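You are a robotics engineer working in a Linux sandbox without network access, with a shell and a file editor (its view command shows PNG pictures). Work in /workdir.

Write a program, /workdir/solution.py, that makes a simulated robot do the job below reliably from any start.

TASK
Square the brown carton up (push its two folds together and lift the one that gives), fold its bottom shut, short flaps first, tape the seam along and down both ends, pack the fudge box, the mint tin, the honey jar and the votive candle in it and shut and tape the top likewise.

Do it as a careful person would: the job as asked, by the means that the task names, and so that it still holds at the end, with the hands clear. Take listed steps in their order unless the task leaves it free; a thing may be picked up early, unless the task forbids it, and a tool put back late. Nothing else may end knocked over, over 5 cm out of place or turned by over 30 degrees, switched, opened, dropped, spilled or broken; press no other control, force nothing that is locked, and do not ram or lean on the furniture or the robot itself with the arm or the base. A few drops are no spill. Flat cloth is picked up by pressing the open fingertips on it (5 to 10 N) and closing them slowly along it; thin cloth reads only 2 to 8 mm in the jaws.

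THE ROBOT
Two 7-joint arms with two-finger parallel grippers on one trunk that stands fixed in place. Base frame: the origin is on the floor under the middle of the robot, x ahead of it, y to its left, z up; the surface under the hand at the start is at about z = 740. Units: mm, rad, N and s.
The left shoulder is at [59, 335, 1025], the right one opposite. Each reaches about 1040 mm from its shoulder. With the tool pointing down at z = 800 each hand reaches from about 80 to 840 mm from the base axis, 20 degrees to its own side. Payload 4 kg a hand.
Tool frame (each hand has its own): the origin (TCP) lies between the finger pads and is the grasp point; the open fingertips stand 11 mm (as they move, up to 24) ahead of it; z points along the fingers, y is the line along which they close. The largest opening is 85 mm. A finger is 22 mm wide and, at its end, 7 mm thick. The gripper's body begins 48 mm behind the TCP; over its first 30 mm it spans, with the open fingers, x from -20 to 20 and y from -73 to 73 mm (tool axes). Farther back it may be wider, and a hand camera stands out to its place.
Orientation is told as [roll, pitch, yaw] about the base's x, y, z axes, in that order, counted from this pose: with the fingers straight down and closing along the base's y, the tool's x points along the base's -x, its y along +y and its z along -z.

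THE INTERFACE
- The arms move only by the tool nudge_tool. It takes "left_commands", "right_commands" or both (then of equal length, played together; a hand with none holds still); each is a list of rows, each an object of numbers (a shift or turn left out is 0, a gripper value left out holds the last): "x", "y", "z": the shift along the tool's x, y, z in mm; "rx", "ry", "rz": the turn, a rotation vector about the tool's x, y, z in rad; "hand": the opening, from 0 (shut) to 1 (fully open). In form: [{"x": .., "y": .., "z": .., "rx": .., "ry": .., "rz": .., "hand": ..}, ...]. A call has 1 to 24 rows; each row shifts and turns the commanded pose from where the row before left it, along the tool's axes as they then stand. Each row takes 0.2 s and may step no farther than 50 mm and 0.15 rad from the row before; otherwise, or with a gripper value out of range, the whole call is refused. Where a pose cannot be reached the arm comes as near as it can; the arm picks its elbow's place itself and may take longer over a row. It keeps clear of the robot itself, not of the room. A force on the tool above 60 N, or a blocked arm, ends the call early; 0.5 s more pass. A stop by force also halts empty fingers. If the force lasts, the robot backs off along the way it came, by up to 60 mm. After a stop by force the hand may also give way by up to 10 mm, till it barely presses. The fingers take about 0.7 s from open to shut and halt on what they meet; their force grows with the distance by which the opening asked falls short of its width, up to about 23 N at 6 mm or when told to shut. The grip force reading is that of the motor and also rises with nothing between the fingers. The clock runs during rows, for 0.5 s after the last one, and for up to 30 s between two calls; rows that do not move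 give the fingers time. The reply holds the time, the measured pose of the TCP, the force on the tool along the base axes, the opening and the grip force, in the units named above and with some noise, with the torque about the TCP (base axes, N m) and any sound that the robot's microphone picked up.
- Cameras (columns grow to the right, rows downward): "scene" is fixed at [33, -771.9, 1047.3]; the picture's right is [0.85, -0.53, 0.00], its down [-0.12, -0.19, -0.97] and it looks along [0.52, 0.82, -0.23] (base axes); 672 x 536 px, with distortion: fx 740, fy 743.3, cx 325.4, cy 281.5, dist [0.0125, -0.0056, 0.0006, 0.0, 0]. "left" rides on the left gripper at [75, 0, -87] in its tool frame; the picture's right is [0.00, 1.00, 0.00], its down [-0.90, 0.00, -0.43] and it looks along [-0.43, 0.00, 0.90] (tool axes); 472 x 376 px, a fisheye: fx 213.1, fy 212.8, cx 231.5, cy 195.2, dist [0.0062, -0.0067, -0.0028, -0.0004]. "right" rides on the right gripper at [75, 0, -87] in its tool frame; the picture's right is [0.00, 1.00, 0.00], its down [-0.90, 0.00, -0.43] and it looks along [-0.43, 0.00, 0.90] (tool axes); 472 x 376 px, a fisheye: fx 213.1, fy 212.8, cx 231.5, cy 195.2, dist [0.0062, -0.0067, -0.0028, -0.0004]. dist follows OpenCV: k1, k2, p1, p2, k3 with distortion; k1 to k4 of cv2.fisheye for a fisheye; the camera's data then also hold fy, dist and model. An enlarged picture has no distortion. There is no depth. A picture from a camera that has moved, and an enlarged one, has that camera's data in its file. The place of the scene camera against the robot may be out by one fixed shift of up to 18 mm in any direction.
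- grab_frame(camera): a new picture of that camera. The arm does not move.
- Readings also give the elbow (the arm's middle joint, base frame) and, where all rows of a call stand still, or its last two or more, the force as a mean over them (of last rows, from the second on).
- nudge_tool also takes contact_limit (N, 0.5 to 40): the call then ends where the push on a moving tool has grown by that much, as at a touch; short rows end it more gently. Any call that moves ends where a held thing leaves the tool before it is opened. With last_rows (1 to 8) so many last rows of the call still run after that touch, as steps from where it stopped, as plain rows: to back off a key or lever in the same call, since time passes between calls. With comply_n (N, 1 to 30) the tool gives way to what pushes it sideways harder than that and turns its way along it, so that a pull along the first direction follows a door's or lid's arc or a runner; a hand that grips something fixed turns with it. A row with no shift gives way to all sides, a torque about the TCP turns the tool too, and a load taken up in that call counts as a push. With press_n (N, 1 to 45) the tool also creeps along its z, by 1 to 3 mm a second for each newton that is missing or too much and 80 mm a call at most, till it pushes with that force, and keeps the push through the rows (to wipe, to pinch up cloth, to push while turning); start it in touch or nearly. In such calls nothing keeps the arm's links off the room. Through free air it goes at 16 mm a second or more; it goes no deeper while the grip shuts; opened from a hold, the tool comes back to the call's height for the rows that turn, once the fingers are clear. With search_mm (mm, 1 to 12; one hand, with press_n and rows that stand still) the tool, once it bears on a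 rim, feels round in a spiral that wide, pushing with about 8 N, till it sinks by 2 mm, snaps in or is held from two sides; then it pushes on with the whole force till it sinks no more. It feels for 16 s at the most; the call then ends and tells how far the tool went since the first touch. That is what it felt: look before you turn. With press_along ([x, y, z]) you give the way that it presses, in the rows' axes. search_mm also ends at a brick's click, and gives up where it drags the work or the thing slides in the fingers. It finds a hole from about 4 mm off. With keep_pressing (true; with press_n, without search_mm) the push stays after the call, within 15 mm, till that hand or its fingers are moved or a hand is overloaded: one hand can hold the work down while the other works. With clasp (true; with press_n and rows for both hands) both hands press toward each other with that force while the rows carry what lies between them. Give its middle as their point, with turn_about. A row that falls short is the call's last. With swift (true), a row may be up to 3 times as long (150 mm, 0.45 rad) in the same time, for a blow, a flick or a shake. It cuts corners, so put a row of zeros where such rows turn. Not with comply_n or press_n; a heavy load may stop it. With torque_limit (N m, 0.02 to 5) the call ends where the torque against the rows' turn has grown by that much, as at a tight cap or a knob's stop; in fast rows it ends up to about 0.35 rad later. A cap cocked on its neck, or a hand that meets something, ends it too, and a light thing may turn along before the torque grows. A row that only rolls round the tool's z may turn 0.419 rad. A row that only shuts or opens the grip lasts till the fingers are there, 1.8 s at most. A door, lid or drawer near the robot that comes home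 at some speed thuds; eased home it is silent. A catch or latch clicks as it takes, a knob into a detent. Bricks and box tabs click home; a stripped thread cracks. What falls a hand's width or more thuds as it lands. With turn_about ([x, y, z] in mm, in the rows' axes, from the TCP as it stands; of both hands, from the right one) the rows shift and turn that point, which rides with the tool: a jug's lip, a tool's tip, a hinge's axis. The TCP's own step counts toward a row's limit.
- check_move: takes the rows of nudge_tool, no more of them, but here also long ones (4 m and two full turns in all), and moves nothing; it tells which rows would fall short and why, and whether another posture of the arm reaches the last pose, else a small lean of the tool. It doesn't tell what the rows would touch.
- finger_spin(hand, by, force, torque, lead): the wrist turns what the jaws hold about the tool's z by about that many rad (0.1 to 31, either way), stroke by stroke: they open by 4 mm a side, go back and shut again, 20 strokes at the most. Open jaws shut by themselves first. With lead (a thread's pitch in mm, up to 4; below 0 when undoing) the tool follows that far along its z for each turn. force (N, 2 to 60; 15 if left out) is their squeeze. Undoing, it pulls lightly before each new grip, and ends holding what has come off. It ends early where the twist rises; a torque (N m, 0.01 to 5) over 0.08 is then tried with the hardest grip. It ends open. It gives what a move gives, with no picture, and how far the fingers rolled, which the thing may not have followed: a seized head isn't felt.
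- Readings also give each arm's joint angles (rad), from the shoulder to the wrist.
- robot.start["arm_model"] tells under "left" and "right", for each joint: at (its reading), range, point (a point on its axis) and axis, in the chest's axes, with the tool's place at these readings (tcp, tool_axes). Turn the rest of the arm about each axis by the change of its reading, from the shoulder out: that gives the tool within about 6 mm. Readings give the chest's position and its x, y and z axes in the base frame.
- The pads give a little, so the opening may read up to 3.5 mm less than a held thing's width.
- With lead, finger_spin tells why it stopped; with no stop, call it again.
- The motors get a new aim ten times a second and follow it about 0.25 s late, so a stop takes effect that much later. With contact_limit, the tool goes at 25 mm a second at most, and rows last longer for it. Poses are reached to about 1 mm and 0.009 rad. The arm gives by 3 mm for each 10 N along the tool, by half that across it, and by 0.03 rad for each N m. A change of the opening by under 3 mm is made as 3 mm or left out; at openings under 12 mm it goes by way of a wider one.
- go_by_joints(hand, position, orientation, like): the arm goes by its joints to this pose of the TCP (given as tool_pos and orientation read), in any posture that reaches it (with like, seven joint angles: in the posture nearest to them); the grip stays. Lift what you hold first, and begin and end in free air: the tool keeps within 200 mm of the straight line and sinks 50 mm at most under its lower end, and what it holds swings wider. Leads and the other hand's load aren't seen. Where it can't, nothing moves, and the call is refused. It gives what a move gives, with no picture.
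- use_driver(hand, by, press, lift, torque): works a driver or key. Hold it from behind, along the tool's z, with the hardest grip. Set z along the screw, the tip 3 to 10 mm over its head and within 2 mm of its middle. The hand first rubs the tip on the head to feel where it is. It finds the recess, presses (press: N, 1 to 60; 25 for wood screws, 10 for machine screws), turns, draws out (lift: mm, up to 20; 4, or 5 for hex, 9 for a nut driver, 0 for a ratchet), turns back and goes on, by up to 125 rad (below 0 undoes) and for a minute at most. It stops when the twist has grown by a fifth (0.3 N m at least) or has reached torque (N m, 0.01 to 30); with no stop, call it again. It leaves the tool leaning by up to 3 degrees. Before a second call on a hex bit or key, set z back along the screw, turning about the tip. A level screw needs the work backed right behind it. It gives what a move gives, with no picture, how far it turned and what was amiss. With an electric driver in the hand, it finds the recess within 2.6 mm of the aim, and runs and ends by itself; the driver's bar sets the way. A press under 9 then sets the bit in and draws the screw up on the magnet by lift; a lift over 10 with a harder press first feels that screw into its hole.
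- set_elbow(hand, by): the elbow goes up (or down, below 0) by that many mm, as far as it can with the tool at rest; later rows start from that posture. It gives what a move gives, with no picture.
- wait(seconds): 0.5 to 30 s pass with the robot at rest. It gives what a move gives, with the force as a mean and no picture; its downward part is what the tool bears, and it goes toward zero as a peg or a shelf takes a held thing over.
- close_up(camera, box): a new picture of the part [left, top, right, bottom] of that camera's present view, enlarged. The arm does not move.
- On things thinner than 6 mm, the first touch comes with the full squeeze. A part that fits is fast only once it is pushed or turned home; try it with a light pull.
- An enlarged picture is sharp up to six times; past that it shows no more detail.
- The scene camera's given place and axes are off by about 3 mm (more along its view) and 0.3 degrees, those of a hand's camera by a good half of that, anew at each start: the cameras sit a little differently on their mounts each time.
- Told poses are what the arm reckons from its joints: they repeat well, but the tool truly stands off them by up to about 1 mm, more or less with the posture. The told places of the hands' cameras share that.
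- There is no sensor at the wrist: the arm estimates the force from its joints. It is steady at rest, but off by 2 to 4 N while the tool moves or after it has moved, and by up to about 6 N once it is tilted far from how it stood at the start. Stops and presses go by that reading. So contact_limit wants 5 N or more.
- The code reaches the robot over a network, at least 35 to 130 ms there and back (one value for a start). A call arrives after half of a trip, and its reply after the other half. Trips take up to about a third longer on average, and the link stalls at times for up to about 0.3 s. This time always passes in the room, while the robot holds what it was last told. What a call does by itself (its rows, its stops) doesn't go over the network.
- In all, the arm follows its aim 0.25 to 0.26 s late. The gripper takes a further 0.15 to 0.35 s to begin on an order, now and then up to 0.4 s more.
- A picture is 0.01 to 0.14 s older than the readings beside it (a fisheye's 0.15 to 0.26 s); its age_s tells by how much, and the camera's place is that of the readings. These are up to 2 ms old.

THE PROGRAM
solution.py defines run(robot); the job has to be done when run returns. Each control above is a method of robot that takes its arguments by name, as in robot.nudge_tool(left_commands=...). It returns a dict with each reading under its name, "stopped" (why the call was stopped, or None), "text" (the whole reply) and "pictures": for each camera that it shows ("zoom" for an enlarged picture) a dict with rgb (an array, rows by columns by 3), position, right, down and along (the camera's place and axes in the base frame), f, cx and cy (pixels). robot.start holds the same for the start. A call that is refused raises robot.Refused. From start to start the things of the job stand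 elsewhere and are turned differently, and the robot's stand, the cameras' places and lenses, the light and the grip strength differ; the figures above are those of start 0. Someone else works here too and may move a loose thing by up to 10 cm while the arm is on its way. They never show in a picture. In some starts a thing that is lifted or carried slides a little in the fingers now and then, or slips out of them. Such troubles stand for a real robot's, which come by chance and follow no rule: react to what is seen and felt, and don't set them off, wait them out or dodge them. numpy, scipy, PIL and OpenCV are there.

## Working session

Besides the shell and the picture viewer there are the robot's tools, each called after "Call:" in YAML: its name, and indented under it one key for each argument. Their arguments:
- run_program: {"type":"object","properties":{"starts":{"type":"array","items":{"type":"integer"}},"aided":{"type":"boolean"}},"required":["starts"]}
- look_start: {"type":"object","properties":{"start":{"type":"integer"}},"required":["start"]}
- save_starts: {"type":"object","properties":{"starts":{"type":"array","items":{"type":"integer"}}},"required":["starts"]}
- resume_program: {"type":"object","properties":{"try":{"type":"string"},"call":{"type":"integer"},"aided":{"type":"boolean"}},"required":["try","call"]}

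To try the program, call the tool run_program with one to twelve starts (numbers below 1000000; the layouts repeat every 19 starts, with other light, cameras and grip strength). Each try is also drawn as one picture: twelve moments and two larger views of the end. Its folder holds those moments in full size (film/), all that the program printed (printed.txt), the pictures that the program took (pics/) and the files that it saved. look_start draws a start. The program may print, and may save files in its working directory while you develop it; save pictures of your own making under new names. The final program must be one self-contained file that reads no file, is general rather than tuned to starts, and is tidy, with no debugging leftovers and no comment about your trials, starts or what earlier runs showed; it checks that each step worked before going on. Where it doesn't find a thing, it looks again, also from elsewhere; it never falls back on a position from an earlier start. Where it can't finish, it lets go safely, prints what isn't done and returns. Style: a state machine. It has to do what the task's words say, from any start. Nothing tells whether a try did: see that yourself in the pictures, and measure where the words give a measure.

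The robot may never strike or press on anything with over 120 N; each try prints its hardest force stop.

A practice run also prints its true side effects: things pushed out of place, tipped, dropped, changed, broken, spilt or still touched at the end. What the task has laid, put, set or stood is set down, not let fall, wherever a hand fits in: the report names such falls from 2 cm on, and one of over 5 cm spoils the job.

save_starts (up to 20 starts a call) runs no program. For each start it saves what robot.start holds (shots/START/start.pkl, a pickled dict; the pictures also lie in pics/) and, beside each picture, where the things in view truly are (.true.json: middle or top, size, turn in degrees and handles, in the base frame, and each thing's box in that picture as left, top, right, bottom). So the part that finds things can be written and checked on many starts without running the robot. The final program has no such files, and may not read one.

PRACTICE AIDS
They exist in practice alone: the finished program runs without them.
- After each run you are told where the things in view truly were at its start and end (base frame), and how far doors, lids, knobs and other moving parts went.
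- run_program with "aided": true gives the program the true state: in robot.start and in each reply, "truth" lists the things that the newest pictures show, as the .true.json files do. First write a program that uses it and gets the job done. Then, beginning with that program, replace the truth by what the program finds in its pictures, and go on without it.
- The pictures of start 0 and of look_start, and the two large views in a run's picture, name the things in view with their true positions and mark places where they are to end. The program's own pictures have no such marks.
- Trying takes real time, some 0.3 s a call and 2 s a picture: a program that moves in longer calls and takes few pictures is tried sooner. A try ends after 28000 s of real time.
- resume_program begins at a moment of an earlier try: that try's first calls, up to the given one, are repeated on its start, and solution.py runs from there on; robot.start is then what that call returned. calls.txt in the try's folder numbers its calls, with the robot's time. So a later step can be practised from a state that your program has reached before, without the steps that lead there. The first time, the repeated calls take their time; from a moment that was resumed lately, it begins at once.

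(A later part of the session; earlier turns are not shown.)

```bash
cd /workdir; cat src/c_motion.py
```

```text
# ---------------------------------------------------------------- motion

class Arm:
    """What one arm can reach."""

    def __init__(self, start, hand):
        model, chest = start["arm_model"][hand], np.array(start["chest axes"], float)
        self.shoulder = model["point"][1] @ chest + start["chest position"]
        self.roll_sense = np.sign(np.dot(model["axis"][6], model["tool_axes"][2]))
        self.middle_roll = 12.0 * SIDE[hand]

    def roll(self, position, orientation):
        """How far the wrist is rolled in a pose with the fingers down and the elbow up."""
        roll = bearing(self.wrist(position, orientation)) - bearing(orientation[:, 0])
        return self.middle_roll + wrap(roll - self.middle_roll)

    def wrist(self, position, orientation, *_):
        """Where the wrist is in that pose, from the shoulder."""
        return position - orientation[:, 2] * WRIST_BACK - self.shoulder

    def strain(self, waypoints):
        """By how much the wrist comes too near to the shoulder or too far from it."""
        distances = [norm(self.wrist(*waypoint)) for waypoint in waypoints]
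        return lack(min(distances), FULL_REACH[0]) + lack(FULL_REACH[1], max(distances))

    def eased(self, waypoint):
        """The waypoint, shifted level as far as it takes to be within easy reach."""
        wrist = self.wrist(*waypoint)
        level = np.clip(norm(wrist[:2]), *np.sqrt(lack(wrist[2] ** 2, np.square(EASY_REACH))))
        return (waypoint[0] + (level / norm(wrist[:2]) - 1) * wrist * (1, 1, 0), *waypoint[1:])


class Leg:
    """The way between two waypoints: a straight line, a swing of the fingers and a twist about them."""

    def __init__(self, start, end):
        self.start, self.end = start, end
        axis = np.cross(start[1][:, 2], end[1][:, 2])
        self.axis = axis if norm(axis) > 1e-9 else X
        self.swing = math.degrees(math.atan2(norm(axis), start[1][:, 2] @ end[1][:, 2]))
        self.twist = bearing((turn(self.axis, self.swing) @ start[1]).T @ end[1][:, 0])
        self.length = norm(end[0] - start[0])

    @property
    def angle(self):
        return math.hypot(self.swing, self.twist)

    def pose(self, share):
        return (self.start[0] + (self.end[0] - self.start[0]) * share,
                turn(self.axis, self.swing * share) @ self.start[1] @ turn(Z, self.twist * share), *self.end[2:])


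class Hands:
    """Both arms, moved through waypoints in the base frame."""

    def __init__(self, robot):
        self.robot, self.reading = robot, robot.start
        self.arms = {hand: Arm(robot.start, hand) for hand in HANDS}
        self.aim = {hand: self.pose(hand) for hand in HANDS}
        self.zero = {hand: np.zeros(3) for hand in HANDS}
        self.load = dict.fromkeys(HANDS)
        self.table = {}
        self.sounds = []

    def pose(self, hand):
        orientation = Rotation.from_euler("xyz", self.reading[hand + "_orientation"]).as_matrix()
        return np.array(self.reading[hand + "_tool_pos"], float), orientation @ TOOL_AT_REST

    def opening(self, hand):
        return float(np.clip(self.reading[hand + "_width"], 0, FULL_OPENING))

    def force(self, hand):
        """The force on the tool since the last true_up."""
        return np.array(self.reading[hand + "_ft_force"], float) - self.zero[hand]

    def true_up(self, *hands):
        """In free air: take the measured pose for the aim and the measured force for none."""
        for hand in hands or HANDS:
            position, orientation = self.pose(hand)
            askew = Rotation.from_matrix(orientation.T @ self.aim[hand][1]).magnitude() > 0.015
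            self.aim[hand] = position, orientation if askew else self.aim[hand][1]
            self.zero[hand] = np.array(self.reading[hand + "_ft_force"], float)

    def wait(self, seconds):
        self.take(self.robot.wait(seconds=seconds))

    def take(self, reading):
        self.reading = reading
        self.sounds += re.findall(r"heard: ([^\n]*)", reading["text"])

    def heard(self, sound):
        return any(sound in line for line in self.sounds)

    def view(self, hand, picture):
        if hand not in self.table:
            self.table[hand] = table_colour(picture["rgb"])
        return View(picture, self.table[hand], *self.pose(hand), self.opening(hand), bool(self.load[hand]))

    def look(self, *hands):
        self.wait(0.5)
        return [self.view(hand, self.robot.grab_frame(camera=hand)["pictures"][hand]) for hand in hands]

    def grip(self, hand, opening):
        self.go(**{hand: [(*self.aim[hand], opening)]})
        self.wait(0.5)

    def twisted(self, hand):
        """Whether the arm has turned over at its shoulder or its wrist."""
        return np.abs(self.reading[hand + "_joint angles"])[[2, 4]].max() > 1.7

    def go_by_joints(self, hand, position, orientation):
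        """Bring the hand to a pose in free air, with the arm in its usual posture."""
        angles = Rotation.from_matrix(orientation @ TOOL_AT_REST).as_euler("xyz")
        self.take(self.robot.go_by_joints(hand=hand, position=position.tolist(), orientation=angles.tolist(),
                                          like=USUAL_POSTURE))
        self.true_up(hand)

    def lift_elbow(self, hand):
        with suppress(self.robot.Refused):
            self.take(self.robot.set_elbow(hand=hand, by=150))

    def eased(self, hand, waypoint):
        return self.arms[hand].eased(waypoint)

    def strain(self, pairs):
        return sum(self.arms[hand].strain(way) for hand, way in zip(HANDS, zip(*pairs)))

    def shifted(self, hand, shift, *opening):
        return (self.aim[hand][0] + shift, self.aim[hand][1], *opening)

    def both(self, pairs, **options):
        """Go through pairs of (left, right) waypoints."""
        return self.go([pair[0] for pair in pairs], [pair[1] for pair in pairs], **options)

    def go(self, left=(), right=(), step=48.0, spin=8.3, touch=None):
        """Go through the waypoints, the hands reaching their k-th ones together.

        No row is longer than step or turns by more than spin. With touch, a push of that
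        many N ends the move, and the result is False.
        """
        legs = {hand: self.legs(hand, way) for hand, way in zip(HANDS, (left, right)) if len(way)}
        poses = {hand: [] for hand in legs}
        for together in zip_longest(*legs.values()):
            count = max(max(1, math.ceil(max(leg.length / step, leg.angle / spin) - 1e-6))
                        for leg in together if leg)
            for hand, leg in zip(legs, together):
                poses[hand] += [leg.pose((k + 1) / count) if leg else poses[hand][-1] for k in range(count)]
        return self.play(poses, touch)

    def legs(self, hand, way):
        """The legs between the waypoints: the long way round where the wrist's stop is between."""
        arm, legs = self.arms[hand], []
        roll = arm.roll_sense * math.degrees(self.reading[hand + "_joint angles"][6])
        for start, end in zip([self.aim[hand], *way], way):
            leg = Leg(start, end)
            roll += leg.twist
            if end[1][2, 2] < -0.8:
                wanted = arm.roll(*end[:2])
                turns = round((wanted - roll) / 360)
                if leg.angle > 40:
                    leg.twist, roll = leg.twist + 360 * turns, wanted
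                else:
                    roll = wanted - 360 * turns
            legs.append(leg)
        return legs

    def rows(self, hand, poses):
        """The rows that lead from the hand's aim through the poses."""
        rows = []
        for position, orientation, *opening in poses:
            here, axes = self.aim[hand]
            change = [*axes.T @ (position - here), *Rotation.from_matrix(axes.T @ orientation).as_rotvec()]
            rows.append(dict(zip(("x", "y", "z", "rx", "ry", "rz"), map(float, change))))
            if opening:
                rows[-1]["hand"] = min(1.0, opening[0] / FULL_OPENING)
            self.aim[hand] = position, orientation
        return rows

    def play(self, poses, touch):
        """Send the poses, 24 to a call; a row that falls a little short does not end the move."""
        for first in range(0, max(map(len, poses.values()), default=0), 24):
            commands = {hand + "_commands": self.rows(hand, way[first:first + 24]) for hand, way in poses.items()}
            self.take(self.robot.nudge_tool(**commands, **({"contact_limit": touch} if touch else {})))
            stop = self.reading["stopped"] or ""
            short = re.search(r".*out of reach.*short by (\S+) mm and (\S+) rad.*", self.reading["text"])
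            if not (stop or short):
                continue
            aims = self.aim
            self.aim = {hand: self.pose(hand) if stop or hand in poses else aims[hand] for hand in HANDS}
            if touch and "as much as was asked" in stop:
                return False
            if stop and "left the tool" not in stop:
                raise Setback(stop)
            if not stop and (float(short[1]) > 8 or float(short[2]) > 0.05):
                raise OutOfReach(short[0])
            self.wait(0.5)
            self.check_loads()
            played = first + int(re.search(r"row (\d+)", stop or short[0])[1]) - bool(stop)
            return self.go(**{hand: poses[hand][played:] if hand in poses else [aims[hand]] for hand in HANDS},
                           touch=touch)
        self.check_loads()
        return True

    def check_loads(self):
        for hand, load in self.load.items():
            if load and self.opening(hand) < 8:
                self.load[hand] = None
                raise Setback(f"the {load} slipped out of the {hand} hand")


def above(point, distance, yaw=0.0, opening=FULL_OPENING):
    """The waypoint that has a hand's camera that far over the point."""
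    return (point + Z * (distance - CAMERA_BACK) - heading(yaw) * CAMERA_OUT,
            frame(-Z, heading(yaw)), opening)


def clasp(point, along, gap, camera, slant):
    """Both shut hands at the carton's end walls, their fingers slanted about the camera's side."""
    outward, pair = np.cross(camera, along), []
    for side in (1, -1):
        axes = frame(-side * along * cos(slant) - outward * sin(slant), camera)
        upper_edge = 7 * (outward * cos(slant) - side * along * sin(slant))
        pair.append(tip_at(point + side * along * (HALF_LENGTH + gap) + 7 * outward - upper_edge, axes))
    return pair
```

```bash
cd /workdir; sed -n 1,400p src/d_job.py
```

```text
# ---------------------------------------------------------------- the job

STEPS = ("square the carton up", "fold the bottom shut", "tape the bottom", "turn the carton over",
         *("pack the " + good.name for good in GOODS), "fold the top shut", "tape the top")
SAFE_LEVEL = TABLE + 330.0
CARRY_LIFT = 200.0
MOST_SETBACKS = 4
GUN = "tape gun"


class Job:
    """The state machine: each state is a method that returns the name of the next one.

    After a setback the hands let go, and the job goes on with the state named in resume.
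    """

    def __init__(self, robot):
        self.robot, self.hands = robot, Hands(robot)
        self.end = "bottom"
        self.done, self.resume = [], None
        self.carton = Place(450, -150)
        self.station = self.leaflet = self.lifted_from = None
        self.gun = self.gun_home = self.gun_hang = None
        self.gun_rest, self.gun_hold = "flat", MIDDLE_HOLD
        self.goods = {}
        self.side = 1

    def run(self):
        state, setbacks = "survey", Counter()
        while state:
            self.resume = state
            try:
                state = getattr(self, state)()
            except (Setback, self.robot.Refused) as setback:
                print(f"{state} ({self.end}): {setback}")
                setbacks[state, len(self.done)] += 1
                going_on = self.let_go() and setbacks[state, len(self.done)] <= MOST_SETBACKS
                state = self.resume if going_on else None
        missing = [step for step in STEPS if step not in self.done]
        print("Not done: " + ", ".join(missing) if missing else "The carton is packed and taped.")

    def tick(self, step):
        if step not in self.done:
            self.done.append(step)

    def let_go(self):
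        """Lay down what the hands hold and take them clear of everything; False if that fails."""
        hands = self.hands
        try:
            hands.wait(0.5)
            self.rise("right" if hands.load["right"] == GUN else "left")
            self.rise("left" if hands.load["right"] == GUN else "right")
            for hand, load in hands.load.items():
                if load == GUN:
                    self.return_gun()
                elif load:
                    self.put_back(hand)
        except (Setback, self.robot.Refused) as setback:
            print(f"letting go: {setback}")
            return False
        return True

    def rise(self, hand):
        """Take a hand off the carton's side, or off what its fingers are round, and up."""
        hands = self.hands
        position, axes = hands.aim[hand] = hands.pose(hand)
        outside = self.carton.local(position)[:2]
        outside -= np.clip(outside, (-HALF_WIDTH, -HALF_LENGTH), (HALF_WIDTH, HALF_LENGTH))
        if hands.load[hand] == GUN:
            position = position + 25 * self.carton.t * np.sign(outside[1]) * (position[2] < SAFE_LEVEL - 100)
        elif hands.opening(hand) < 8 and norm(outside) > 1 and position[2] < TOP[self.end] + FLAP:
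            position = position + 20 * unit(outside[0] * self.carton.n + outside[1] * self.carton.t)
        height = lack(position[2], TOP[self.end] + FLAP + (190 if hands.load[hand] == GUN else 70))
        try:
            hands.go(**{hand: [(position, axes), (position + Z * height, axes)]}, step=30)
        except OutOfReach:
            hands.go(**{hand: [hands.eased(hand, (position + Z * height, axes))]}, step=30)

    # ------------------------------------------------------------ looking

    def surroundings(self, without=None):
        """The convex parts of what stands about the carton."""
        parts = [(block(2000, 2000, 0, TABLE - 30), "table")]
        parts += leaflet_shape(*self.leaflet.values) if self.leaflet else []
        parts += gun_shape(self.gun_rest)(*self.gun.values) if GUN not in self.hands.load.values() else []
        for good in GOODS:
            if good.name in self.goods and good != without:
                parts += good_shape(good)(*self.goods[good.name].values)
        return parts

    def parked(self, hand):
        y = float(np.clip(self.carton.y + SIDE[hand] * 360, -620, 620))
        return vec(380, y, SAFE_LEVEL), frame(-Z, X), FULL_OPENING

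    def aside(self, hand):
        """Where a hand is well away from the carton."""
        return vec(330, SIDE[hand] * 560, SAFE_LEVEL + 30), frame(-Z, X), FULL_OPENING

    def look_down(self, point, distance):
        """A picture from over the point, with the left hand parked."""
        hands = self.hands
        poses = {"left": [self.parked("left")], "right": [hands.eased("right", above(point, distance))]}
        hands.go(**poses)
        for hand in filter(hands.twisted, HANDS):
            hands.go(**{hand: [self.aside(hand)]})
            with suppress(self.robot.Refused):
                hands.go_by_joints(hand, *hands.pose(hand))
            hands.go(**poses)
        views = hands.look("right")
        hands.true_up()
        return views

    def overviews(self):
        """Pairs of pictures of the whole table, from one place after another."""
        hands = self.hands
        middle = vec(np.clip(self.carton.x, 380, 520), np.clip(self.carton.y, -330, -60), TABLE)
        for x, y in ((20, 0), (-70, -60), (80, 60), (-120, -330), (100, -300)):
            hands.both([[hands.eased(hand, above(middle + vec(x, y + offset, 0), 470))
                         for hand, offset in zip(HANDS, (380, -40))]])
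            yield hands.look(*HANDS)

    def locate(self, form):
        """Find the carton in that form from above; gives the fit's further values."""
        for distance, shift in ((210, 0 * X), (300, -40 * X), (330, 50 * X - 60 * Y)):
            top = self.carton.at(0, 0, form.level) + shift
            result = find_carton(self.look_down(top, distance), form, self.carton, 170)
            if result:
                self.carton = carton_place(result)
                if norm(self.carton.foot[:2] - top[:2]) < 70:
                    return result.values[3:]
        raise Setback(f"the carton is not seen {form.name}")

    def glance(self, form):
        """With both hands at the carton, see that it is still where they expect it."""
        result = settle(self.hands.look(*HANDS), form.shape, self.carton, form.extra, least=0.4)
        if not result or not self.carton.close_to(Place(*result.values[:3]), 13, 5):
            raise Setback("the carton is not where the hands expect it")
        self.hands.true_up()

    def survey(self):
        """Find everything from above and choose where the carton is to stand."""
        hands = self.hands
        views = []
        if not hands.table:
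            views = [hands.view(hand, self.robot.start["pictures"][hand]) for hand in HANDS]
            flat = find_carton(views, FLAT, self.carton, 350)
            self.carton = carton_place(flat) if flat else self.carton
        for fresh in self.overviews():
            views += fresh
            flat = find_carton(fresh[1:], FLAT, self.carton, 350)
            self.carton = carton_place(flat) if flat else self.carton
            self.gun = find_gun(fresh, self.carton, 600)[0] or self.gun
            self.leaflet = find_leaflet(views, Place(700, self.carton.y), 300)
            for good in GOODS:
                place = find_good(fresh, good, Place(470, self.carton.y + 250), 380)
                self.goods.update({good.name: place} if place else {})
            if flat and self.gun and len(self.goods) == len(GOODS):
                self.side = slot_side(fresh[1:], self.carton)
                self.station = self.choose_station(views)
                return "square_up"
        raise Setback("the carton, the tape gun or one of the goods is not found")

    def reassess(self):
        """See from several places how far the carton has been erected, and go on from there."""
        forms = {"survey": FLAT, "stand_up": TUBE, "fold_short": open_form("bottom")}
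        centre = self.carton.at(0, 0, TABLE)
        views = self.look_down(centre + 30 * X + 70 * Y, 480)
        for shift in (-70 * Y, 70 * X):
            views = views[-1:] + self.look_down(centre + shift, 480)
            fits = {}
            for state, form in forms.items():
                rough = find_carton(views, form, self.carton, 200)
                fits[state] = rough and settle(views, form.shape, carton_place(rough), form.extra)
            if any(fits.values()):
                state = max(filter(fits.get, fits), key=lambda name: fits[name].support)
                self.carton = carton_place(fits[state])
                return state
        raise Setback("the carton is neither flat nor squared up")

    def choose_station(self, views):
        """The place with the most room for the carton and the hands, well within reach."""
        grid = level_grid((450, -200), 300, 330, TABLE, 5)
        bare = np.max([view.sample("table", grid) * view.sample("seen", grid) for view in views], axis=0)
        inside = np.all(np.abs(self.carton.local(grid)[..., :2]) < (HALF_TUBE + 8, FLAT_HALF_LENGTH + 8), axis=-1)
        taken = grid[cv2.blur(np.maximum(bare, inside).astype(np.float32), (3, 3)) < 0.4]
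        goods = np.array([place.foot for place in self.goods.values()])
        gun = self.gun.world([GUN_ROLL, MIDDLE_HOLD.point, GUN_ROLLER])
        leaflet = self.leaflet.world(slab((0,), range(-210, 211, 30), (0,))) if self.leaflet else None

        def cost(place):
            def gap(points, half_n=HALF_WIDTH):
                return np.linalg.norm(np.maximum(np.abs(place.local(points)[:, :2]) - (half_n, HALF_LENGTH), 0), axis=1)
            total = ((place.x - 440) / 10) ** 2 + ((place.y + 200) / 12) ** 2
            total += 5 * (gap(taken, HALF_TUBE) < 6).sum()
            total += (lack(gap(goods), 90) ** 2).sum() / 4 + (lack(gap(gun), (115, 110, 60)) ** 2).sum() / 4
            return total + (0 if leaflet is None else lack(gap(leaflet).min(), 105) ** 2 / 6)
        return min((Place(x, y) for x in range(370, 521, 10) for y in range(-330, -99, 10)), key=cost)

    # ------------------------------------------------------------ erecting

    def fold_fingers(self, stance, lifted, backed, lift_lean=4.0, back_lean=0.0):
        """Both hands' waypoints with the fingers' inner edges at two points (along, height).

        The stance is how far beyond the folds' middle the fingers are, and how far they pitch.
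        """
        carton, (offset, pitch), pair = self.carton, stance, []
        along = carton.t * self.side
        for (v, z), lean, outward in ((lifted, lift_lean, along), (backed, back_lean, -along)):
            axes = turn(carton.n * self.side, -lean) @ turn(carton.t, pitch) @ frame(-Z, outward)
            edge = carton.at(offset, 0, TABLE + z + 5 * sin(abs(pitch))) + along * v
            pair.append(tip_at(edge + axes[:, 0] * 11, axes))
        return pair[::self.side]

    def beside_folds(self, stance, height):
        return self.fold_fingers(stance, (FLAT_HALF_LENGTH + 7, height), (-FLAT_HALF_LENGTH - 7, height))

    def bending_fingers(self, stance, bend):
        """The fingers at the folds of the carton as it opens."""
        short = bend.opened - bend.rolled
        lifted = vec(bend.hinge, BOARD) + 220 * vec(cos(bend.rolled), sin(bend.rolled))
        backed = vec(bend.hinge, BOARD) + 150 * vec(-cos(short), sin(short))
        across = unit(backed - lifted) * bend.squeeze
        lifted += across + BOARD * vec(max(sin(bend.rolled), sin(min(short, 90))), -1)
        lifted[1] = max(lifted[1], 1.5 + 11 * sin(bend.lift_lean))
        slope = max(bend.back_lean, short - 90)
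        backed -= across + BOARD * vec(sin(short), cos(short)) + bend.overlap * vec(sin(slope), cos(slope))
        return self.fold_fingers(stance, lifted, backed, bend.lift_lean, bend.back_lean)

    def choose_stance(self):
        """The stance at the flat carton's folds with room for both hands, within their reach."""
        things = Obstacles(self.surroundings())

        def cost(stance):
            pairs = [self.beside_folds(stance, 10)]
            pairs += [self.bending_fingers(stance, Bend(*row)) for row in OPENING[2::3] + EASING[-2:]]
            room = min(things.room(*pose) for pose in pairs[0])
            return lack(room, 6) + self.hands.strain(pairs) + abs(stance[0]) / 20 + abs(stance[1]) / 3
        return min(product(range(-40, 41, 10), range(-12, 13, 4)), key=cost)

    def square_up(self):
        """Push the folds together, lift the one that gives and bend the carton past square."""
        hands, fold, self.resume = self.hands, FLAT_HALF_LENGTH, "survey"
        for _ in range(4):
            stance = self.choose_stance()
            hands.both([self.beside_folds(stance, 90)])
            result = settle(hands.look(*HANDS), flat_shape, self.carton, least=0.4)
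            if not result:
                raise Setback("the flat carton is not where it was")
            before, self.carton = self.carton, carton_place(result)
            if self.carton.close_to(before, 12, 4):
                break
        hands.both([self.beside_folds(stance, z) for z in (70, 18)], step=25)
        self.glance(FLAT)
        self.resume = "reassess"
        hands.both([self.fold_fingers(stance, (fold + gap, z), (-fold - gap, 1)) for gap, z in
                    ((7, 1.5), (-4, 1.5), (-8, 16.5), (-14, 16.5))], step=5)
        self.check_squeeze()
        for rows, step in ((LIFTING, 8), (OPENING, 13)):
            hands.both([self.bending_fingers(stance, Bend(*row)) for row in rows], step=step)
        hands.wait(3)
        hands.both([self.bending_fingers(stance, Bend(*row)) for row in EASING], step=18)
        lifter, backer = HANDS[::self.side]
        along = self.carton.t * self.side
        hands.go(**{lifter: [hands.shifted(lifter, along * v + Z * z) for v, z in ((10, 0), (25, 30), (50, 240))],
                    backer: [hands.shifted(backer, -along * v + Z * z) for v, z in ((10, 0), (20, 30), (40, 130))]})
        self.carton = Place(*self.carton.at(0, 7 * self.side, 0)[:2], self.carton.yaw)
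        return "stand_up"

    def check_squeeze(self):
        pushes = [SIDE[hand] * self.hands.force(hand) @ self.carton.t for hand in HANDS]
        if min(pushes) < 1 or sum(pushes) < 7:
            raise Setback("the hands do not feel the carton between them")

    def squeeze(self, pair_at):
        """Close the clasp on the carton's end walls and check that it bears."""
        self.hands.true_up()
        self.hands.both([pair_at(4), pair_at(-6)], step=9)
        self.check_squeeze()

    def carry(self):
        """Lift the squared carton between both hands and set it down at its station."""
        hands, start = self.hands, self.carton

        def pitched(pitch, gap, share=0.0, lift=0.0):
            place = start.towards(self.station, share)
            return clasp(place.at(0, 0, TUBE.level - 28 + lift), place.t, gap, turn(place.t, pitch) @ place.n, 55)

        def cost(pitch):
            return hands.strain([pitched(pitch, gap, share) for gap in (25, -6) for share in (0, 1)]) + abs(pitch) / 4
        pair_at = partial(pitched, min(range(-30, 31, 5), key=cost))
        hands.both([pair_at(45, 0, 130), pair_at(25)])
        self.glance(TUBE)
        self.squeeze(pair_at)
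        hands.both([pair_at(-6, share, 65) for share in (0, 0.5, 1)] + [pair_at(-6, 1, 10)], step=20, spin=3.5)
        hands.both([pair_at(-6, 1, -2), pair_at(8, 1, -1)], step=6)
        self.carton = self.station
        hands.both([pair_at(25, 1), pair_at(45, 1, 130)])

    def stand_up(self):
        """Stand the squared carton at its station with its bottom flaps up."""
        hands, self.resume = self.hands, "reassess"
        height, _ = self.locate(TUBE)
        if height < 2 * HALF_WIDTH - 15:
            raise Setback("the carton has not stayed square")
        self.tick("square the carton up")
        if not self.carton.close_to(self.station, 25, 5):
            self.carry()
            self.locate(TUBE)
        start = self.carton

        def pair_at(gap, angle=0.0, lift=0.0):
            place = start.towards(self.station, angle / 90)
            rotation = turn(place.t, angle)
            centre = place.at(0, 0, TABLE + HALF_WIDTH * cos(angle) + HALF_TUBE * sin(angle) + lift)
            return clasp(centre + rotation @ (38 * Z - 32 * place.n), place.t, gap,
                         rotation @ (place.n * cos(50) + Z * sin(50)), 12)
        hands.both([pair_at(50, 0, 120), pair_at(30)])
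        self.glance(TUBE)
        self.squeeze(pair_at)
        hands.both([pair_at(-6, angle, 22) for angle in np.linspace(0, 90, 13)], step=25)
        hands.both([pair_at(-6, 90, -1), pair_at(5, 90)], step=8)
        self.carton = self.station
        hands.both([pair_at(35, 90), pair_at(60, 90, 130)], step=30)
        return "fold_short"

    def turn_over(self):
        """Turn the carton over between both hands, so that its open top is up."""
        self.locate(roof_form("bottom", 90.0))
        hands, start = self.hands, self.carton

        def pair_at(gap, z, angle=0.0, slant=22.0):
            place, pair = start.towards(self.station, angle / 180), []
            for position, axes, opening in clasp(place.at(0, 0, TABLE + z), place.t, gap, place.n, slant):
                pair.append((position, frame(axes[:, 2], turn(place.t, angle) @ place.n), opening))
            return pair
        hands.both([pair_at(70, 220), pair_at(30, 92)])
        self.glance(roof_form("bottom", 90.0))
        self.squeeze(lambda gap: pair_at(gap, 92))
        hands.both([pair_at(-6, 140), pair_at(-6, 185, 0, 0)], step=15, spin=4.6)
        hands.both([pair_at(-6, 185, angle, 0) for angle in (45, 90, 135, 180)])
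        hands.both([pair_at(-6, 130, 180), pair_at(-6, 100, 180)], step=15, spin=4.6)
        hands.both([pair_at(-6, 86, 180)], step=5)
        self.carton, self.end, self.resume = self.station, "top", "check_open"
        hands.both([pair_at(8, 88, 180), pair_at(35, 95, 180)], step=12)
        hands.both([pair_at(70, 260, 180)])
        return "check_open"

    def check_open(self):
        self.locate(open_form("top"))
        self.tick("turn the carton over")
        return "pack"

    # ------------------------------------------------------------ folding

    def flap_finger(self, hinge, inward, axes, angle, radius, clear):
        """The waypoint with a shut finger's edge on the outside of a flap that stands at the angle."""
        point = (hinge + radius * (Z * cos(angle) + inward * sin(angle))
                 + (BOARD + clear) * (Z * sin(angle) - inward * cos(angle)))
        return tip_at(point + axes[:, 0] * 10 * np.clip((80 - angle) / 12, -1, 1), axes)

    def fold_short(self):
        """Bend both short flaps far inwards, so that they spring back no higher than level."""
        hands = self.hands
        self.locate(open_form(self.end))
        carton = self.carton

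        def pair_at(angle, clear=0.0, lift=0.0):
            return [raised(self.flap_finger(
                carton.at(0, side * (HALF_LENGTH - BOARD), TOP[self.end] - 2 * BOARD), -side * carton.t,
                frame(-Z - side * carton.t * 0.2 * min(1, angle / 60), side * carton.t), angle, 52, clear), lift)
                for side in (1, -1)]
        hands.both([pair_at(0, 40, 70)])
        self.glance(open_form(self.end))
        hands.both([pair_at(0, 10)])
        hands.both([pair_at(angle) for angle in np.linspace(0, 156, 14)], step=14)
        hands.wait(8)
        hands.both([pair_at(angle) for angle in (140, 120, 105, 90, 70)] + [pair_at(70, 0, 130)])
        return "fold_long"

    def fold_long(self):
        """Fold both long flaps down over the short ones; they spring back to a roof."""
        hands = self.hands
        self.locate(roof_form(self.end, 0.0))
        carton = self.carton

        def pair_at(angle, clear=0.0, lift=0.0):
            return [raised(self.flap_finger(
                carton.at(side * (HALF_WIDTH - BOARD), side * 16, TOP[self.end] - BOARD), -side * carton.n,
                frame(turn(carton.t, side * 10 * min(1, angle / 45)) @ turn(carton.n, -side * 30) @ -Z, side * carton.n),
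                angle, 56, clear), lift + BOARD * sin(angle)) for side in (1, -1)]
        hands.both([pair_at(0, 25, 70)])
        self.glance(roof_form(self.end, 0.0))
        hands.both([pair_at(0, 10)])
        hands.both([pair_at(angle) for angle in np.linspace(0, 97, 10)], step=12)
        hands.wait(4)
        hands.both([pair_at(angle) for angle in (80, 65, 50, 35)] + [pair_at(35, 20, 90)])
        if min(self.locate(roof_form(self.end, 50.0))) < 35:
            raise Setback("a long flap has not stayed folded")
        self.tick(f"fold the {self.end} shut")
        return "spot_gun"
```

```bash
cd /workdir; sed -n 400,800p src/d_job.py
```

```text
        return "spot_gun"

    # ------------------------------------------------------------ taping

    def gun_grasp(self, swing=0.0, lift=0.0):
        """The pose that holds the gun's handle, lifted about the roller by the angle of swing."""
        gun, point = self.gun, self.gun_hold.point
        n, t, z = rested(point, self.gun_rest)
        grip = gun.at(n, t, max(z + 7, TABLE + 30) + lift)
        return grip + (150 - point[0]) * (gun.n * (1 - cos(swing)) + Z * sin(swing)), frame(-Z, -gun.n)

    def gun_carried(self):
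        return self.hands.eased("right", (vec(480, self.carton.y - 330, TABLE + 400), frame(-Z, X)))

    def over_gun(self, lift):
        return self.hands.eased("right", (*self.gun_grasp(0, lift), 55))

    def spot_gun(self):
        """Bring the right hand over the gun till that is seen lying flat where it is expected."""
        hands, self.resume = self.hands, "seek_gun"
        self.gun_rest, self.gun_hold = "flat", MIDDLE_HOLD
        for _ in range(4):
            hands.go([self.parked("left")], [self.over_gun(300), self.over_gun(160)])
            place, rest = find_gun(hands.look("right"), self.gun, 220)
            if rest != "flat":
                break
            before, self.gun = self.gun, place
            if place.close_to(before, 20, 8):
                return "tape"
        raise Setback("the tape gun does not lie where it did")

    def seek_gun(self):
        """Look for the gun all over the table, and from nearer at how it rests."""
        for views in self.overviews():
            rough, _ = find_gun(views, self.carton, 650)
            for shift in (110 * Y, -110 * Y, -90 * X) if rough else ():
                place, rest = find_gun(self.look_down(rough.at(0, 0, TABLE) + shift, 380), rough, 150)
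                if place:
                    self.gun, self.gun_rest = place, rest
                    return {"flat": "spot_gun", "flipped": "flip_gun"}.get(rest, "topple_gun")
        raise Setback("the tape gun is not found")

    def topple_gun(self):
        """With a finger on its roll, draw the gun that stands on its edge over onto its plate."""
        hands, gun, self.resume = self.hands, self.gun, "spot_gun"
        side = np.sign(GUN_RESTS[self.gun_rest][0])
        n, _, hub = rested(GUN_ROLL, self.gun_rest)

        def finger(angle, top):
            reach = turn(gun.n, -side * angle) @ (Z * (top - TABLE) - side * 18 * gun.t)
            return tip_at(gun.at(n, side * 27, TABLE) + reach, frame(-Z, gun.n))
        hands.go(right=[hands.eased("right", finger(0, hub + 220)), finger(0, hub + 75)])
        hands.true_up()
        if hands.go(right=[finger(0, hub + 40)], touch=6):
            raise Setback("the finger did not meet the tape roll")
        top = hands.aim["right"][0][2] - finger_length(0) - 2
        hands.go(right=[finger(angle, top) for angle in range(0, 46, 9)], step=8)
        hands.go(right=[hands.eased("right", finger(15, hub + 220))])
        self.gun = Place(*gun.at(0, side * 75, 0)[:2], gun.yaw)
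        return "spot_gun"

    def flip_gun(self):
        """Let the gun hang by its handle's end, swing it past plumb and lay it on its other face."""
        hands, self.gun_hold, self.resume = self.hands, END_HOLD, "spot_gun"
        poses = [(self.gun_grasp()[0], turn(self.gun.t, lean) @ frame(-Z, self.gun.n), 55)
                 for lean in (0, -15, 15, -30, 30)]
        pose = min(poses, key=lambda p: hands.arms["right"].strain([p]))
        hands.go(right=[hands.eased("right", raised(pose, 280)), raised(pose, 70)])
        self.feel_down("right", pose, "beside the gun's handle")
        self.shut_on_gun()
        hands.go(right=[hands.eased("right", raised(pose[:2], 360))], step=20)
        position, axes = self.gun_carried()
        hands.go(right=[(position, axes), hands.eased("right", (position, turn(Y, -70) @ axes))], spin=7)
        hands.wait(2)
        self.return_gun()
        return "spot_gun"

    def feel_down(self, hand, waypoint, where):
        self.hands.true_up()
        if not self.hands.go(**{hand: [waypoint]}, touch=10):
            raise Setback(f"the fingers met something {where}")

    def shut_on_gun(self):
        hands = self.hands
        hands.grip("right", 0)
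        if not 15 < hands.opening("right") < 28:
            hands.grip("right", 55)
            raise Setback("the fingers did not shut on the gun's handle")
        hands.load["right"], self.gun_home = GUN, self.gun_home or self.gun

    def take_gun(self):
        hands = self.hands
        hands.go(right=[self.over_gun(160)])
        for lift in (50, 0):
            self.feel_down("right", self.gun_grasp(0, lift), "beside the gun's handle")
            result = settle(hands.look("right"), gun_shape("flat"), self.gun, least=0.4)
            if not result or not self.gun.close_to(Place(*result.values), 11, 4):
                raise Setback("the tape gun has been moved")
        self.shut_on_gun()
        hands.go(right=[self.gun_grasp(0, 150)], step=15)
        hands.go(right=[hands.eased("right", self.gun_grasp(0, 360))])

    def tip_gun(self):
        """With the left hand, tip the gun in the right one till its handle rests on the palm."""
        hands, grip = self.hands, vec(470, self.carton.y - 140, TABLE + 430)

        def finger(droop, clear=0.0):
            ahead, up = Y * cos(droop) - Z * sin(droop), Y * sin(droop) + Z * cos(droop)
            return tip_at(grip + 127 * ahead + (17 + clear) * up - 15 * X, frame(-Y - Z, X))
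        hands.go(right=[(grip, frame(-Z, -Y))], spin=7)
        hands.go([raised(hands.aim["left"], 190), finger(0, 60), finger(0, 10)])
        hands.go([finger(droop) for droop in np.linspace(0, GUN_HANG[3], 6)], step=12)
        hands.go([finger(GUN_HANG[3], 120)])
        hands.go(right=[self.gun_carried()], spin=7)

    def return_gun(self):
        """Stand the hanging gun on its roller where it came from, and lay its handle down."""
        hands, droop = self.hands, self.gun_hold.droop
        self.gun, self.gun_rest = self.gun_home, "flat"
        try:
            hands.go(right=[self.gun_carried()], spin=7)
        except OutOfReach:
            hands.go_by_joints("right", *self.gun_carried())
        hands.go(right=[hands.eased("right", self.gun_grasp(droop, 420 - 5 * droop)), self.gun_grasp(droop, 28)], spin=7)
        hands.go(right=[self.gun_grasp(swing) for swing in np.arange(droop - 2, -1, -10)], step=15)
        hands.load["right"] = self.gun_home = None
        hands.grip("right", 55)
        hands.go(right=[self.gun_grasp(0, 80), self.over_gun(300)])

    def roller_at(self, along, height, pitch):
        """The right hand's waypoint with the gun's roller there, from the middle of the seam."""
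        carton, hang = self.carton, gun_axes(self.gun_hang[3])
        axes = turn(carton.n, pitch) @ np.column_stack([-Z, -carton.t, -carton.n]) @ hang.T
        return carton.at(0, along, TOP[self.end] + height) - axes @ (self.gun_hang[:3] + hang @ GUN_ROLLER), axes

    def measure_gun(self):
        """See with the left camera how the gun hangs in the right hand."""
        hands, carton = self.hands, self.carton
        self.gun_hang = vec(*GUN_HANG)
        pose = self.roller_at(-250, TABLE + 130 - TOP[self.end], 0)
        middle = carton.at(0, -200, TABLE + 250)
        for rise in (40, 28):
            back = carton.t * cos(rise) + Z * sin(rise)
            hands.go([(middle + back * 200 - carton.n * CAMERA_OUT, frame(-back, carton.n), FULL_OPENING)],
                     [raised(pose, 60), pose], spin=7)
            result = fit(hands.look("left"), held_gun_shape(*hands.pose("right")), GUN_HANG, (15, 1, 15, 8),
                         WIDE_REACHES)
            if result.support > 0.4 and np.all(np.abs(result.values - GUN_HANG) < (25, 5, 25, 12)):
                self.gun_hang = result.values
                hands.true_up()
                return
        raise Setback("the gun is not seen in the hand")

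    def holding_flaps(self, along, height, opening):
        """The left hand's waypoint with a finger on either side of the seam."""
        carton = self.carton
        return tip_at(carton.at(0, along, TOP[self.end] + height),
                      frame(-Z * cos(20) - carton.t * sin(20), -carton.t), opening)

    def bracing(self, height):
        """The left hand's waypoint on the far flap, out of the way of the gun."""
        carton, things, poses = self.carton, Obstacles(self.surroundings()), []
        for azimuth in (35, 30, 25):
            axes = frame(-(carton.t * cos(azimuth) + carton.n * sin(azimuth)) * cos(33) - Z * sin(33), Z)
            poses.append(tip_at(carton.at(58, 75, TOP[self.end] - 13) + axes[:, 0] * 10, axes))
        best = min(poses, key=lambda pose: lack(things.room(*pose), 10)
                   + self.hands.arms["left"].strain([pose]))
        return raised(best, height + 13)

    def lay_tape(self):
        """Roll the tape up the right end, along the seam and down the left end, and cut it."""
        hands, carton, edge = self.hands, self.carton, HALF_LENGTH
        deeper = np.zeros(3)

        def roll(rows, **options):
            hands.go(right=[(position + deeper, axes) for position, axes in (self.roller_at(*row) for row in rows)],
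                     **options)

        def bear(row, way, force):
            for _ in range(3):
                missing = force + hands.force("right") @ way
                if -7 < missing < 2:
                    break
                deeper[:] += way * np.clip(missing, -1, 4)
                roll([row], step=5)
        hands.go([self.holding_flaps(30, 150, 75), self.holding_flaps(0, 85, 75)],
                 [self.roller_at(-200, 40, 30), self.roller_at(-160, -45, 56)], spin=7)
        hands.true_up()
        hands.go([self.holding_flaps(0, height, opening) for height, opening in (
            (50, 75), (42, 62), (42, 62), (28, 62), (28, 44), (28, 44), (28, 44), (12, 44),
            (12, 26), (12, 26), (12, 26), (-10, 26))], step=8)
        hands.sounds.clear()
        roll([(-134, -45, 56)], step=20)
        roll([(-118, -45, 56)], step=5)
        bear((-118, -45, 56), carton.t, 7)
        roll([(-118, -4, 56)], step=8)
        if not hands.heard("rip"):
            raise Setback("the tape has not taken on the end wall")
        deeper[:] /= 2
        roll([(-120, 6, 52), (-119, 12, 44), (-110, 12, 34), (-100, 8, 28), (-90, 6, 25)], step=12, spin=5.7)
        deeper[:] = 0
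        bear((-90, 6, 25), -Z, 6)
        roll([(-60, 6, 20)], step=12)
        hands.go([self.holding_flaps(0, 25, 40), self.holding_flaps(50, 60, 40), self.bracing(60), self.bracing(10)])
        hands.go([self.bracing(-13)], step=6)
        roll([(0, 6, 15), (50, 7, 10), (80, 8, 5), (105, 9, -10)], step=14)
        hands.lift_elbow("right")
        roll([(113, 10, -25)] + [(edge + 12 * sin(a), 12 * cos(a), pitch)
                                 for a, pitch in ((30, -35), (60, -42), (90, -48))], step=15, spin=5.7)
        hands.sounds.clear()
        roll([(116, -8, -50), (112, -14, -50), (110, -28, -50)], step=6)
        bear((110, -28, -50), -carton.t, 5)
        with suppress(OutOfReach):
            roll([(110, -50, -50)], step=6)
        roll([(120, -50, -46), (126, -50, -36), (134, -50, -26)], step=10, spin=4.6)
        roll([(170, -30, -26)], step=15)
        roll([(170, 60, -10), (-100, 120, 10)])
        hands.go([self.bracing(60)])
        self.resume = "check_tape"
        if not hands.heard("snap"):
            raise Setback("the tape was not heard to part")

    def tape(self):
        """Take the gun, tape the seam unless that is done, and lay the gun back where it was."""
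        self.resume = "spot_gun"
        self.take_gun()
        if f"tape the {self.end}" not in self.done:
            self.tip_gun()
            self.measure_gun()
            self.lay_tape()
        self.return_gun()
        return "check_tape"

    def check_tape(self):
        """See that the tape lies along the whole seam and down both ends."""
        hands, level = self.hands, TOP[self.end]
        self.locate(roof_form(self.end, 90.0))
        carton = self.carton
        parts = {"seam": (hands.look("right")[0], np.arange(-100, 101, 5), (level,))}
        hands.both([[above(carton.at(0, SIDE[hand] * 270, level), 170) for hand in HANDS]])
        for hand, view in zip(HANDS, hands.look(*HANDS)):
            parts[hand + " end"] = view, (SIDE[hand] * HALF_LENGTH,), level - np.arange(12, 33, 4)
        for name, (view, ts, zs) in parts.items():
            if taped_share(view, carton, ts, zs) < 0.85:
                self.resume = "spot_gun"
                raise Setback(f"the tape does not lie on the {name}")
        self.tick(f"tape the {self.end}")
        if self.gun_home:
            return "spot_gun"
        return "turn_over" if self.end == "bottom" else "finish"

    # ------------------------------------------------------------ packing

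    def grip_height(self, good):
        """How high over a good's foot the TCP holds it."""
        return max(good.height - 28, 4) + (4 if good.length else 0) + finger_length(good.width)

    def leaning(self, good, camera):
        """The hand's axes at a good: it leans to the camera's side or away, as it will in the carton."""
        return frame(-Z * cos(good.lean) + np.sign(good.slot[1]) * camera * sin(good.lean), camera)

    def pick_pose(self, good, yaw):
        return self.goods[good.name].at(0, 0, TABLE + self.grip_height(good)), self.leaning(good, heading(yaw))

    def place_pose(self, good, lift):
        """The pose with the good that high over its slot; higher up it is over the carton's middle."""
        carton, (across, along), share = self.carton, good.slot, np.clip((170 - lift) / 120, 0, 1)
        tilt = good.tilt * share
        height = 1.5 * BOARD + lift + self.grip_height(good) * cos(tilt) + good.width / 2 * sin(abs(tilt))
        return (carton.at(across * share, along, TABLE + height),
                turn(carton.t, -tilt) @ self.leaning(good, -np.sign(along) * carton.t))

    def choose_grasp(self, good):
        """The hand and the yaw with the most room about the good, within that arm's reach."""
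        things = Obstacles(self.surroundings(good) + open_shape("top")(*self.carton.values))
        place, inside = self.goods[good.name], [self.place_pose(good, lift) for lift in (50, CARRY_LIFT)]

        def cost(grasp):
            arm, pose = self.hands.arms[grasp[0]], self.pick_pose(good, grasp[1])
            room = min(things.room(*raised(pose, z), good.width + 22) for z in (0, 40, 80, 120))
            strain = arm.strain([pose, raised(pose, CARRY_LIFT), *inside])
            roll = abs(arm.roll(*pose) - arm.middle_roll)
            return lack(room, 15) + 2 * strain + roll / 25 + lack(150, roll) / 3 - SIDE[grasp[0]]
        return min(product(HANDS, (place.yaw, place.yaw + 180) if good.length else range(0, 360, 15)), key=cost)

    def approach(self, good):
        """Bring a hand over the good till it is seen where it is expected; gives the hand and its yaw."""
        hands = self.hands
        for _ in range(4):
            hand, yaw = self.choose_grasp(good)
            other, pose = HANDS[hand == "left"], (*self.pick_pose(good, yaw), FULL_OPENING)
            hands.both([[hands.shifted(h, Z * lack(hands.aim[h][0][2], TABLE + CARRY_LIFT + 20)) for h in HANDS]])
            hands.go(**{other: [self.aside(other)]})
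            hands.go(**{hand: [raised(pose, CARRY_LIFT), raised(pose, 100)]})
            before = self.goods.pop(good.name)
            place = find_good(hands.look(hand), good, before, 170)
            if not place:
                raise Setback(f"the {good.name} is not where it was")
            self.goods[good.name] = place
            if place.close_to(before, 15, 15 if good.length else 90):
                return hand, yaw + wrap(place.yaw - yaw, 180) if good.length else yaw
        raise Setback(f"the {good.name} is not seen twice in one place")

    def pick(self, good):
        """Take the good from the table; gives the hand that holds it."""
        hands, (hand, yaw) = self.hands, self.approach(good)
        place = self.goods[good.name]
        pose = self.lifted_from = self.pick_pose(good, yaw)
        for lift in (45, 0):
            self.feel_down(hand, (*raised(pose, lift), good.width + 22), "at the " + good.name)
            result = settle(hands.look(hand), good_shape(good), place, least=0.4)
            if not result or not place.close_to(Place(*result.values), 10, 8 if good.length else 90):
                raise Setback(f"the {good.name} has been moved")
        hands.grip(hand, 0)
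        if abs(hands.opening(hand) - good.width) > 5:
            hands.grip(hand, good.width + 22)
            raise Setback(f"the fingers did not shut on the {good.name}")
        hands.load[hand] = good.name
        hands.go(**{hand: [raised(pose, 40), raised(pose, CARRY_LIFT)]}, step=35)
        return hand

    def put_back(self, hand):
        """Set a good down where it was taken from."""
        hands, pose = self.hands, self.lifted_from
        hands.go(**{hand: [raised(pose, CARRY_LIFT), raised(pose, 70)]})
        hands.go(**{hand: [pose]}, touch=9)
        hands.load[hand] = None
        hands.grip(hand, hands.opening(hand) + 22)
        hands.go(**{hand: [raised(pose, CARRY_LIFT)]})

    def see_into_carton(self, hand):
        """A picture from over the open carton, which also tells where that stands."""
        pose = above(self.carton.at(0, 0, open_form("top").level), 200)[:2]
        self.hands.go(**{hand: [self.hands.eased(hand, pose)]}, step=40)
        views = self.hands.look(hand)
        result = find_carton(views, open_form("top"), self.carton, 150)
        if not result:
            raise Setback("the open carton is not seen")
        self.carton = carton_place(result)
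        return views

    def next_good(self):
        return next((good for good in GOODS if "pack the " + good.name not in self.done), None)

    def seek_good(self):
        """Look for the next good all over the table, and then in the carton."""
        good = self.next_good()
        for views in self.overviews():
            place = find_good(views, good, Place(470, self.carton.y + 150), 500)
            if place:
                self.goods[good.name] = place
                return "pack"
        self.locate(open_form("top"))
        if not lies_inside(self.hands.look("right")[0], good, self.carton):
            raise Setback(f"the {good.name} is not found")
        self.tick("pack the " + good.name)
        return "pack"

    def pack(self):
        """Put the next good into the carton."""
        hands, good = self.hands, self.next_good()
        if not good:
            return "fold_short"
        if good.name not in self.goods:
            return "seek_good"
        hand = self.pick(good)
        self.see_into_carton(hand)
        way = [self.place_pose(good, lift) for lift in (CARRY_LIFT, 170, 50, 1)]
        hands.go(**{hand: way[:1]})
        hands.true_up()
        if not hands.go(**{hand: way[1:]}, touch=9) and hands.aim[hand][0][2] > way[-1][0][2] + 12:
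            raise Setback(f"the {good.name} met something on its way into the carton")
        hands.load[hand] = None
        del self.goods[good.name]
        hands.grip(hand, good.width + 8)
        hands.go(**{hand: way[-2::-1]}, step=30)
        if not lies_inside(self.see_into_carton(hand)[0], good, self.carton):
            raise Setback(f"the {good.name} is not seen in the carton")
        self.tick("pack the " + good.name)
        return "pack"

    def finish(self):
        self.hands.both([[self.parked(hand) for hand in HANDS]])
        return None


def run(robot):
    Job(robot).run()
```

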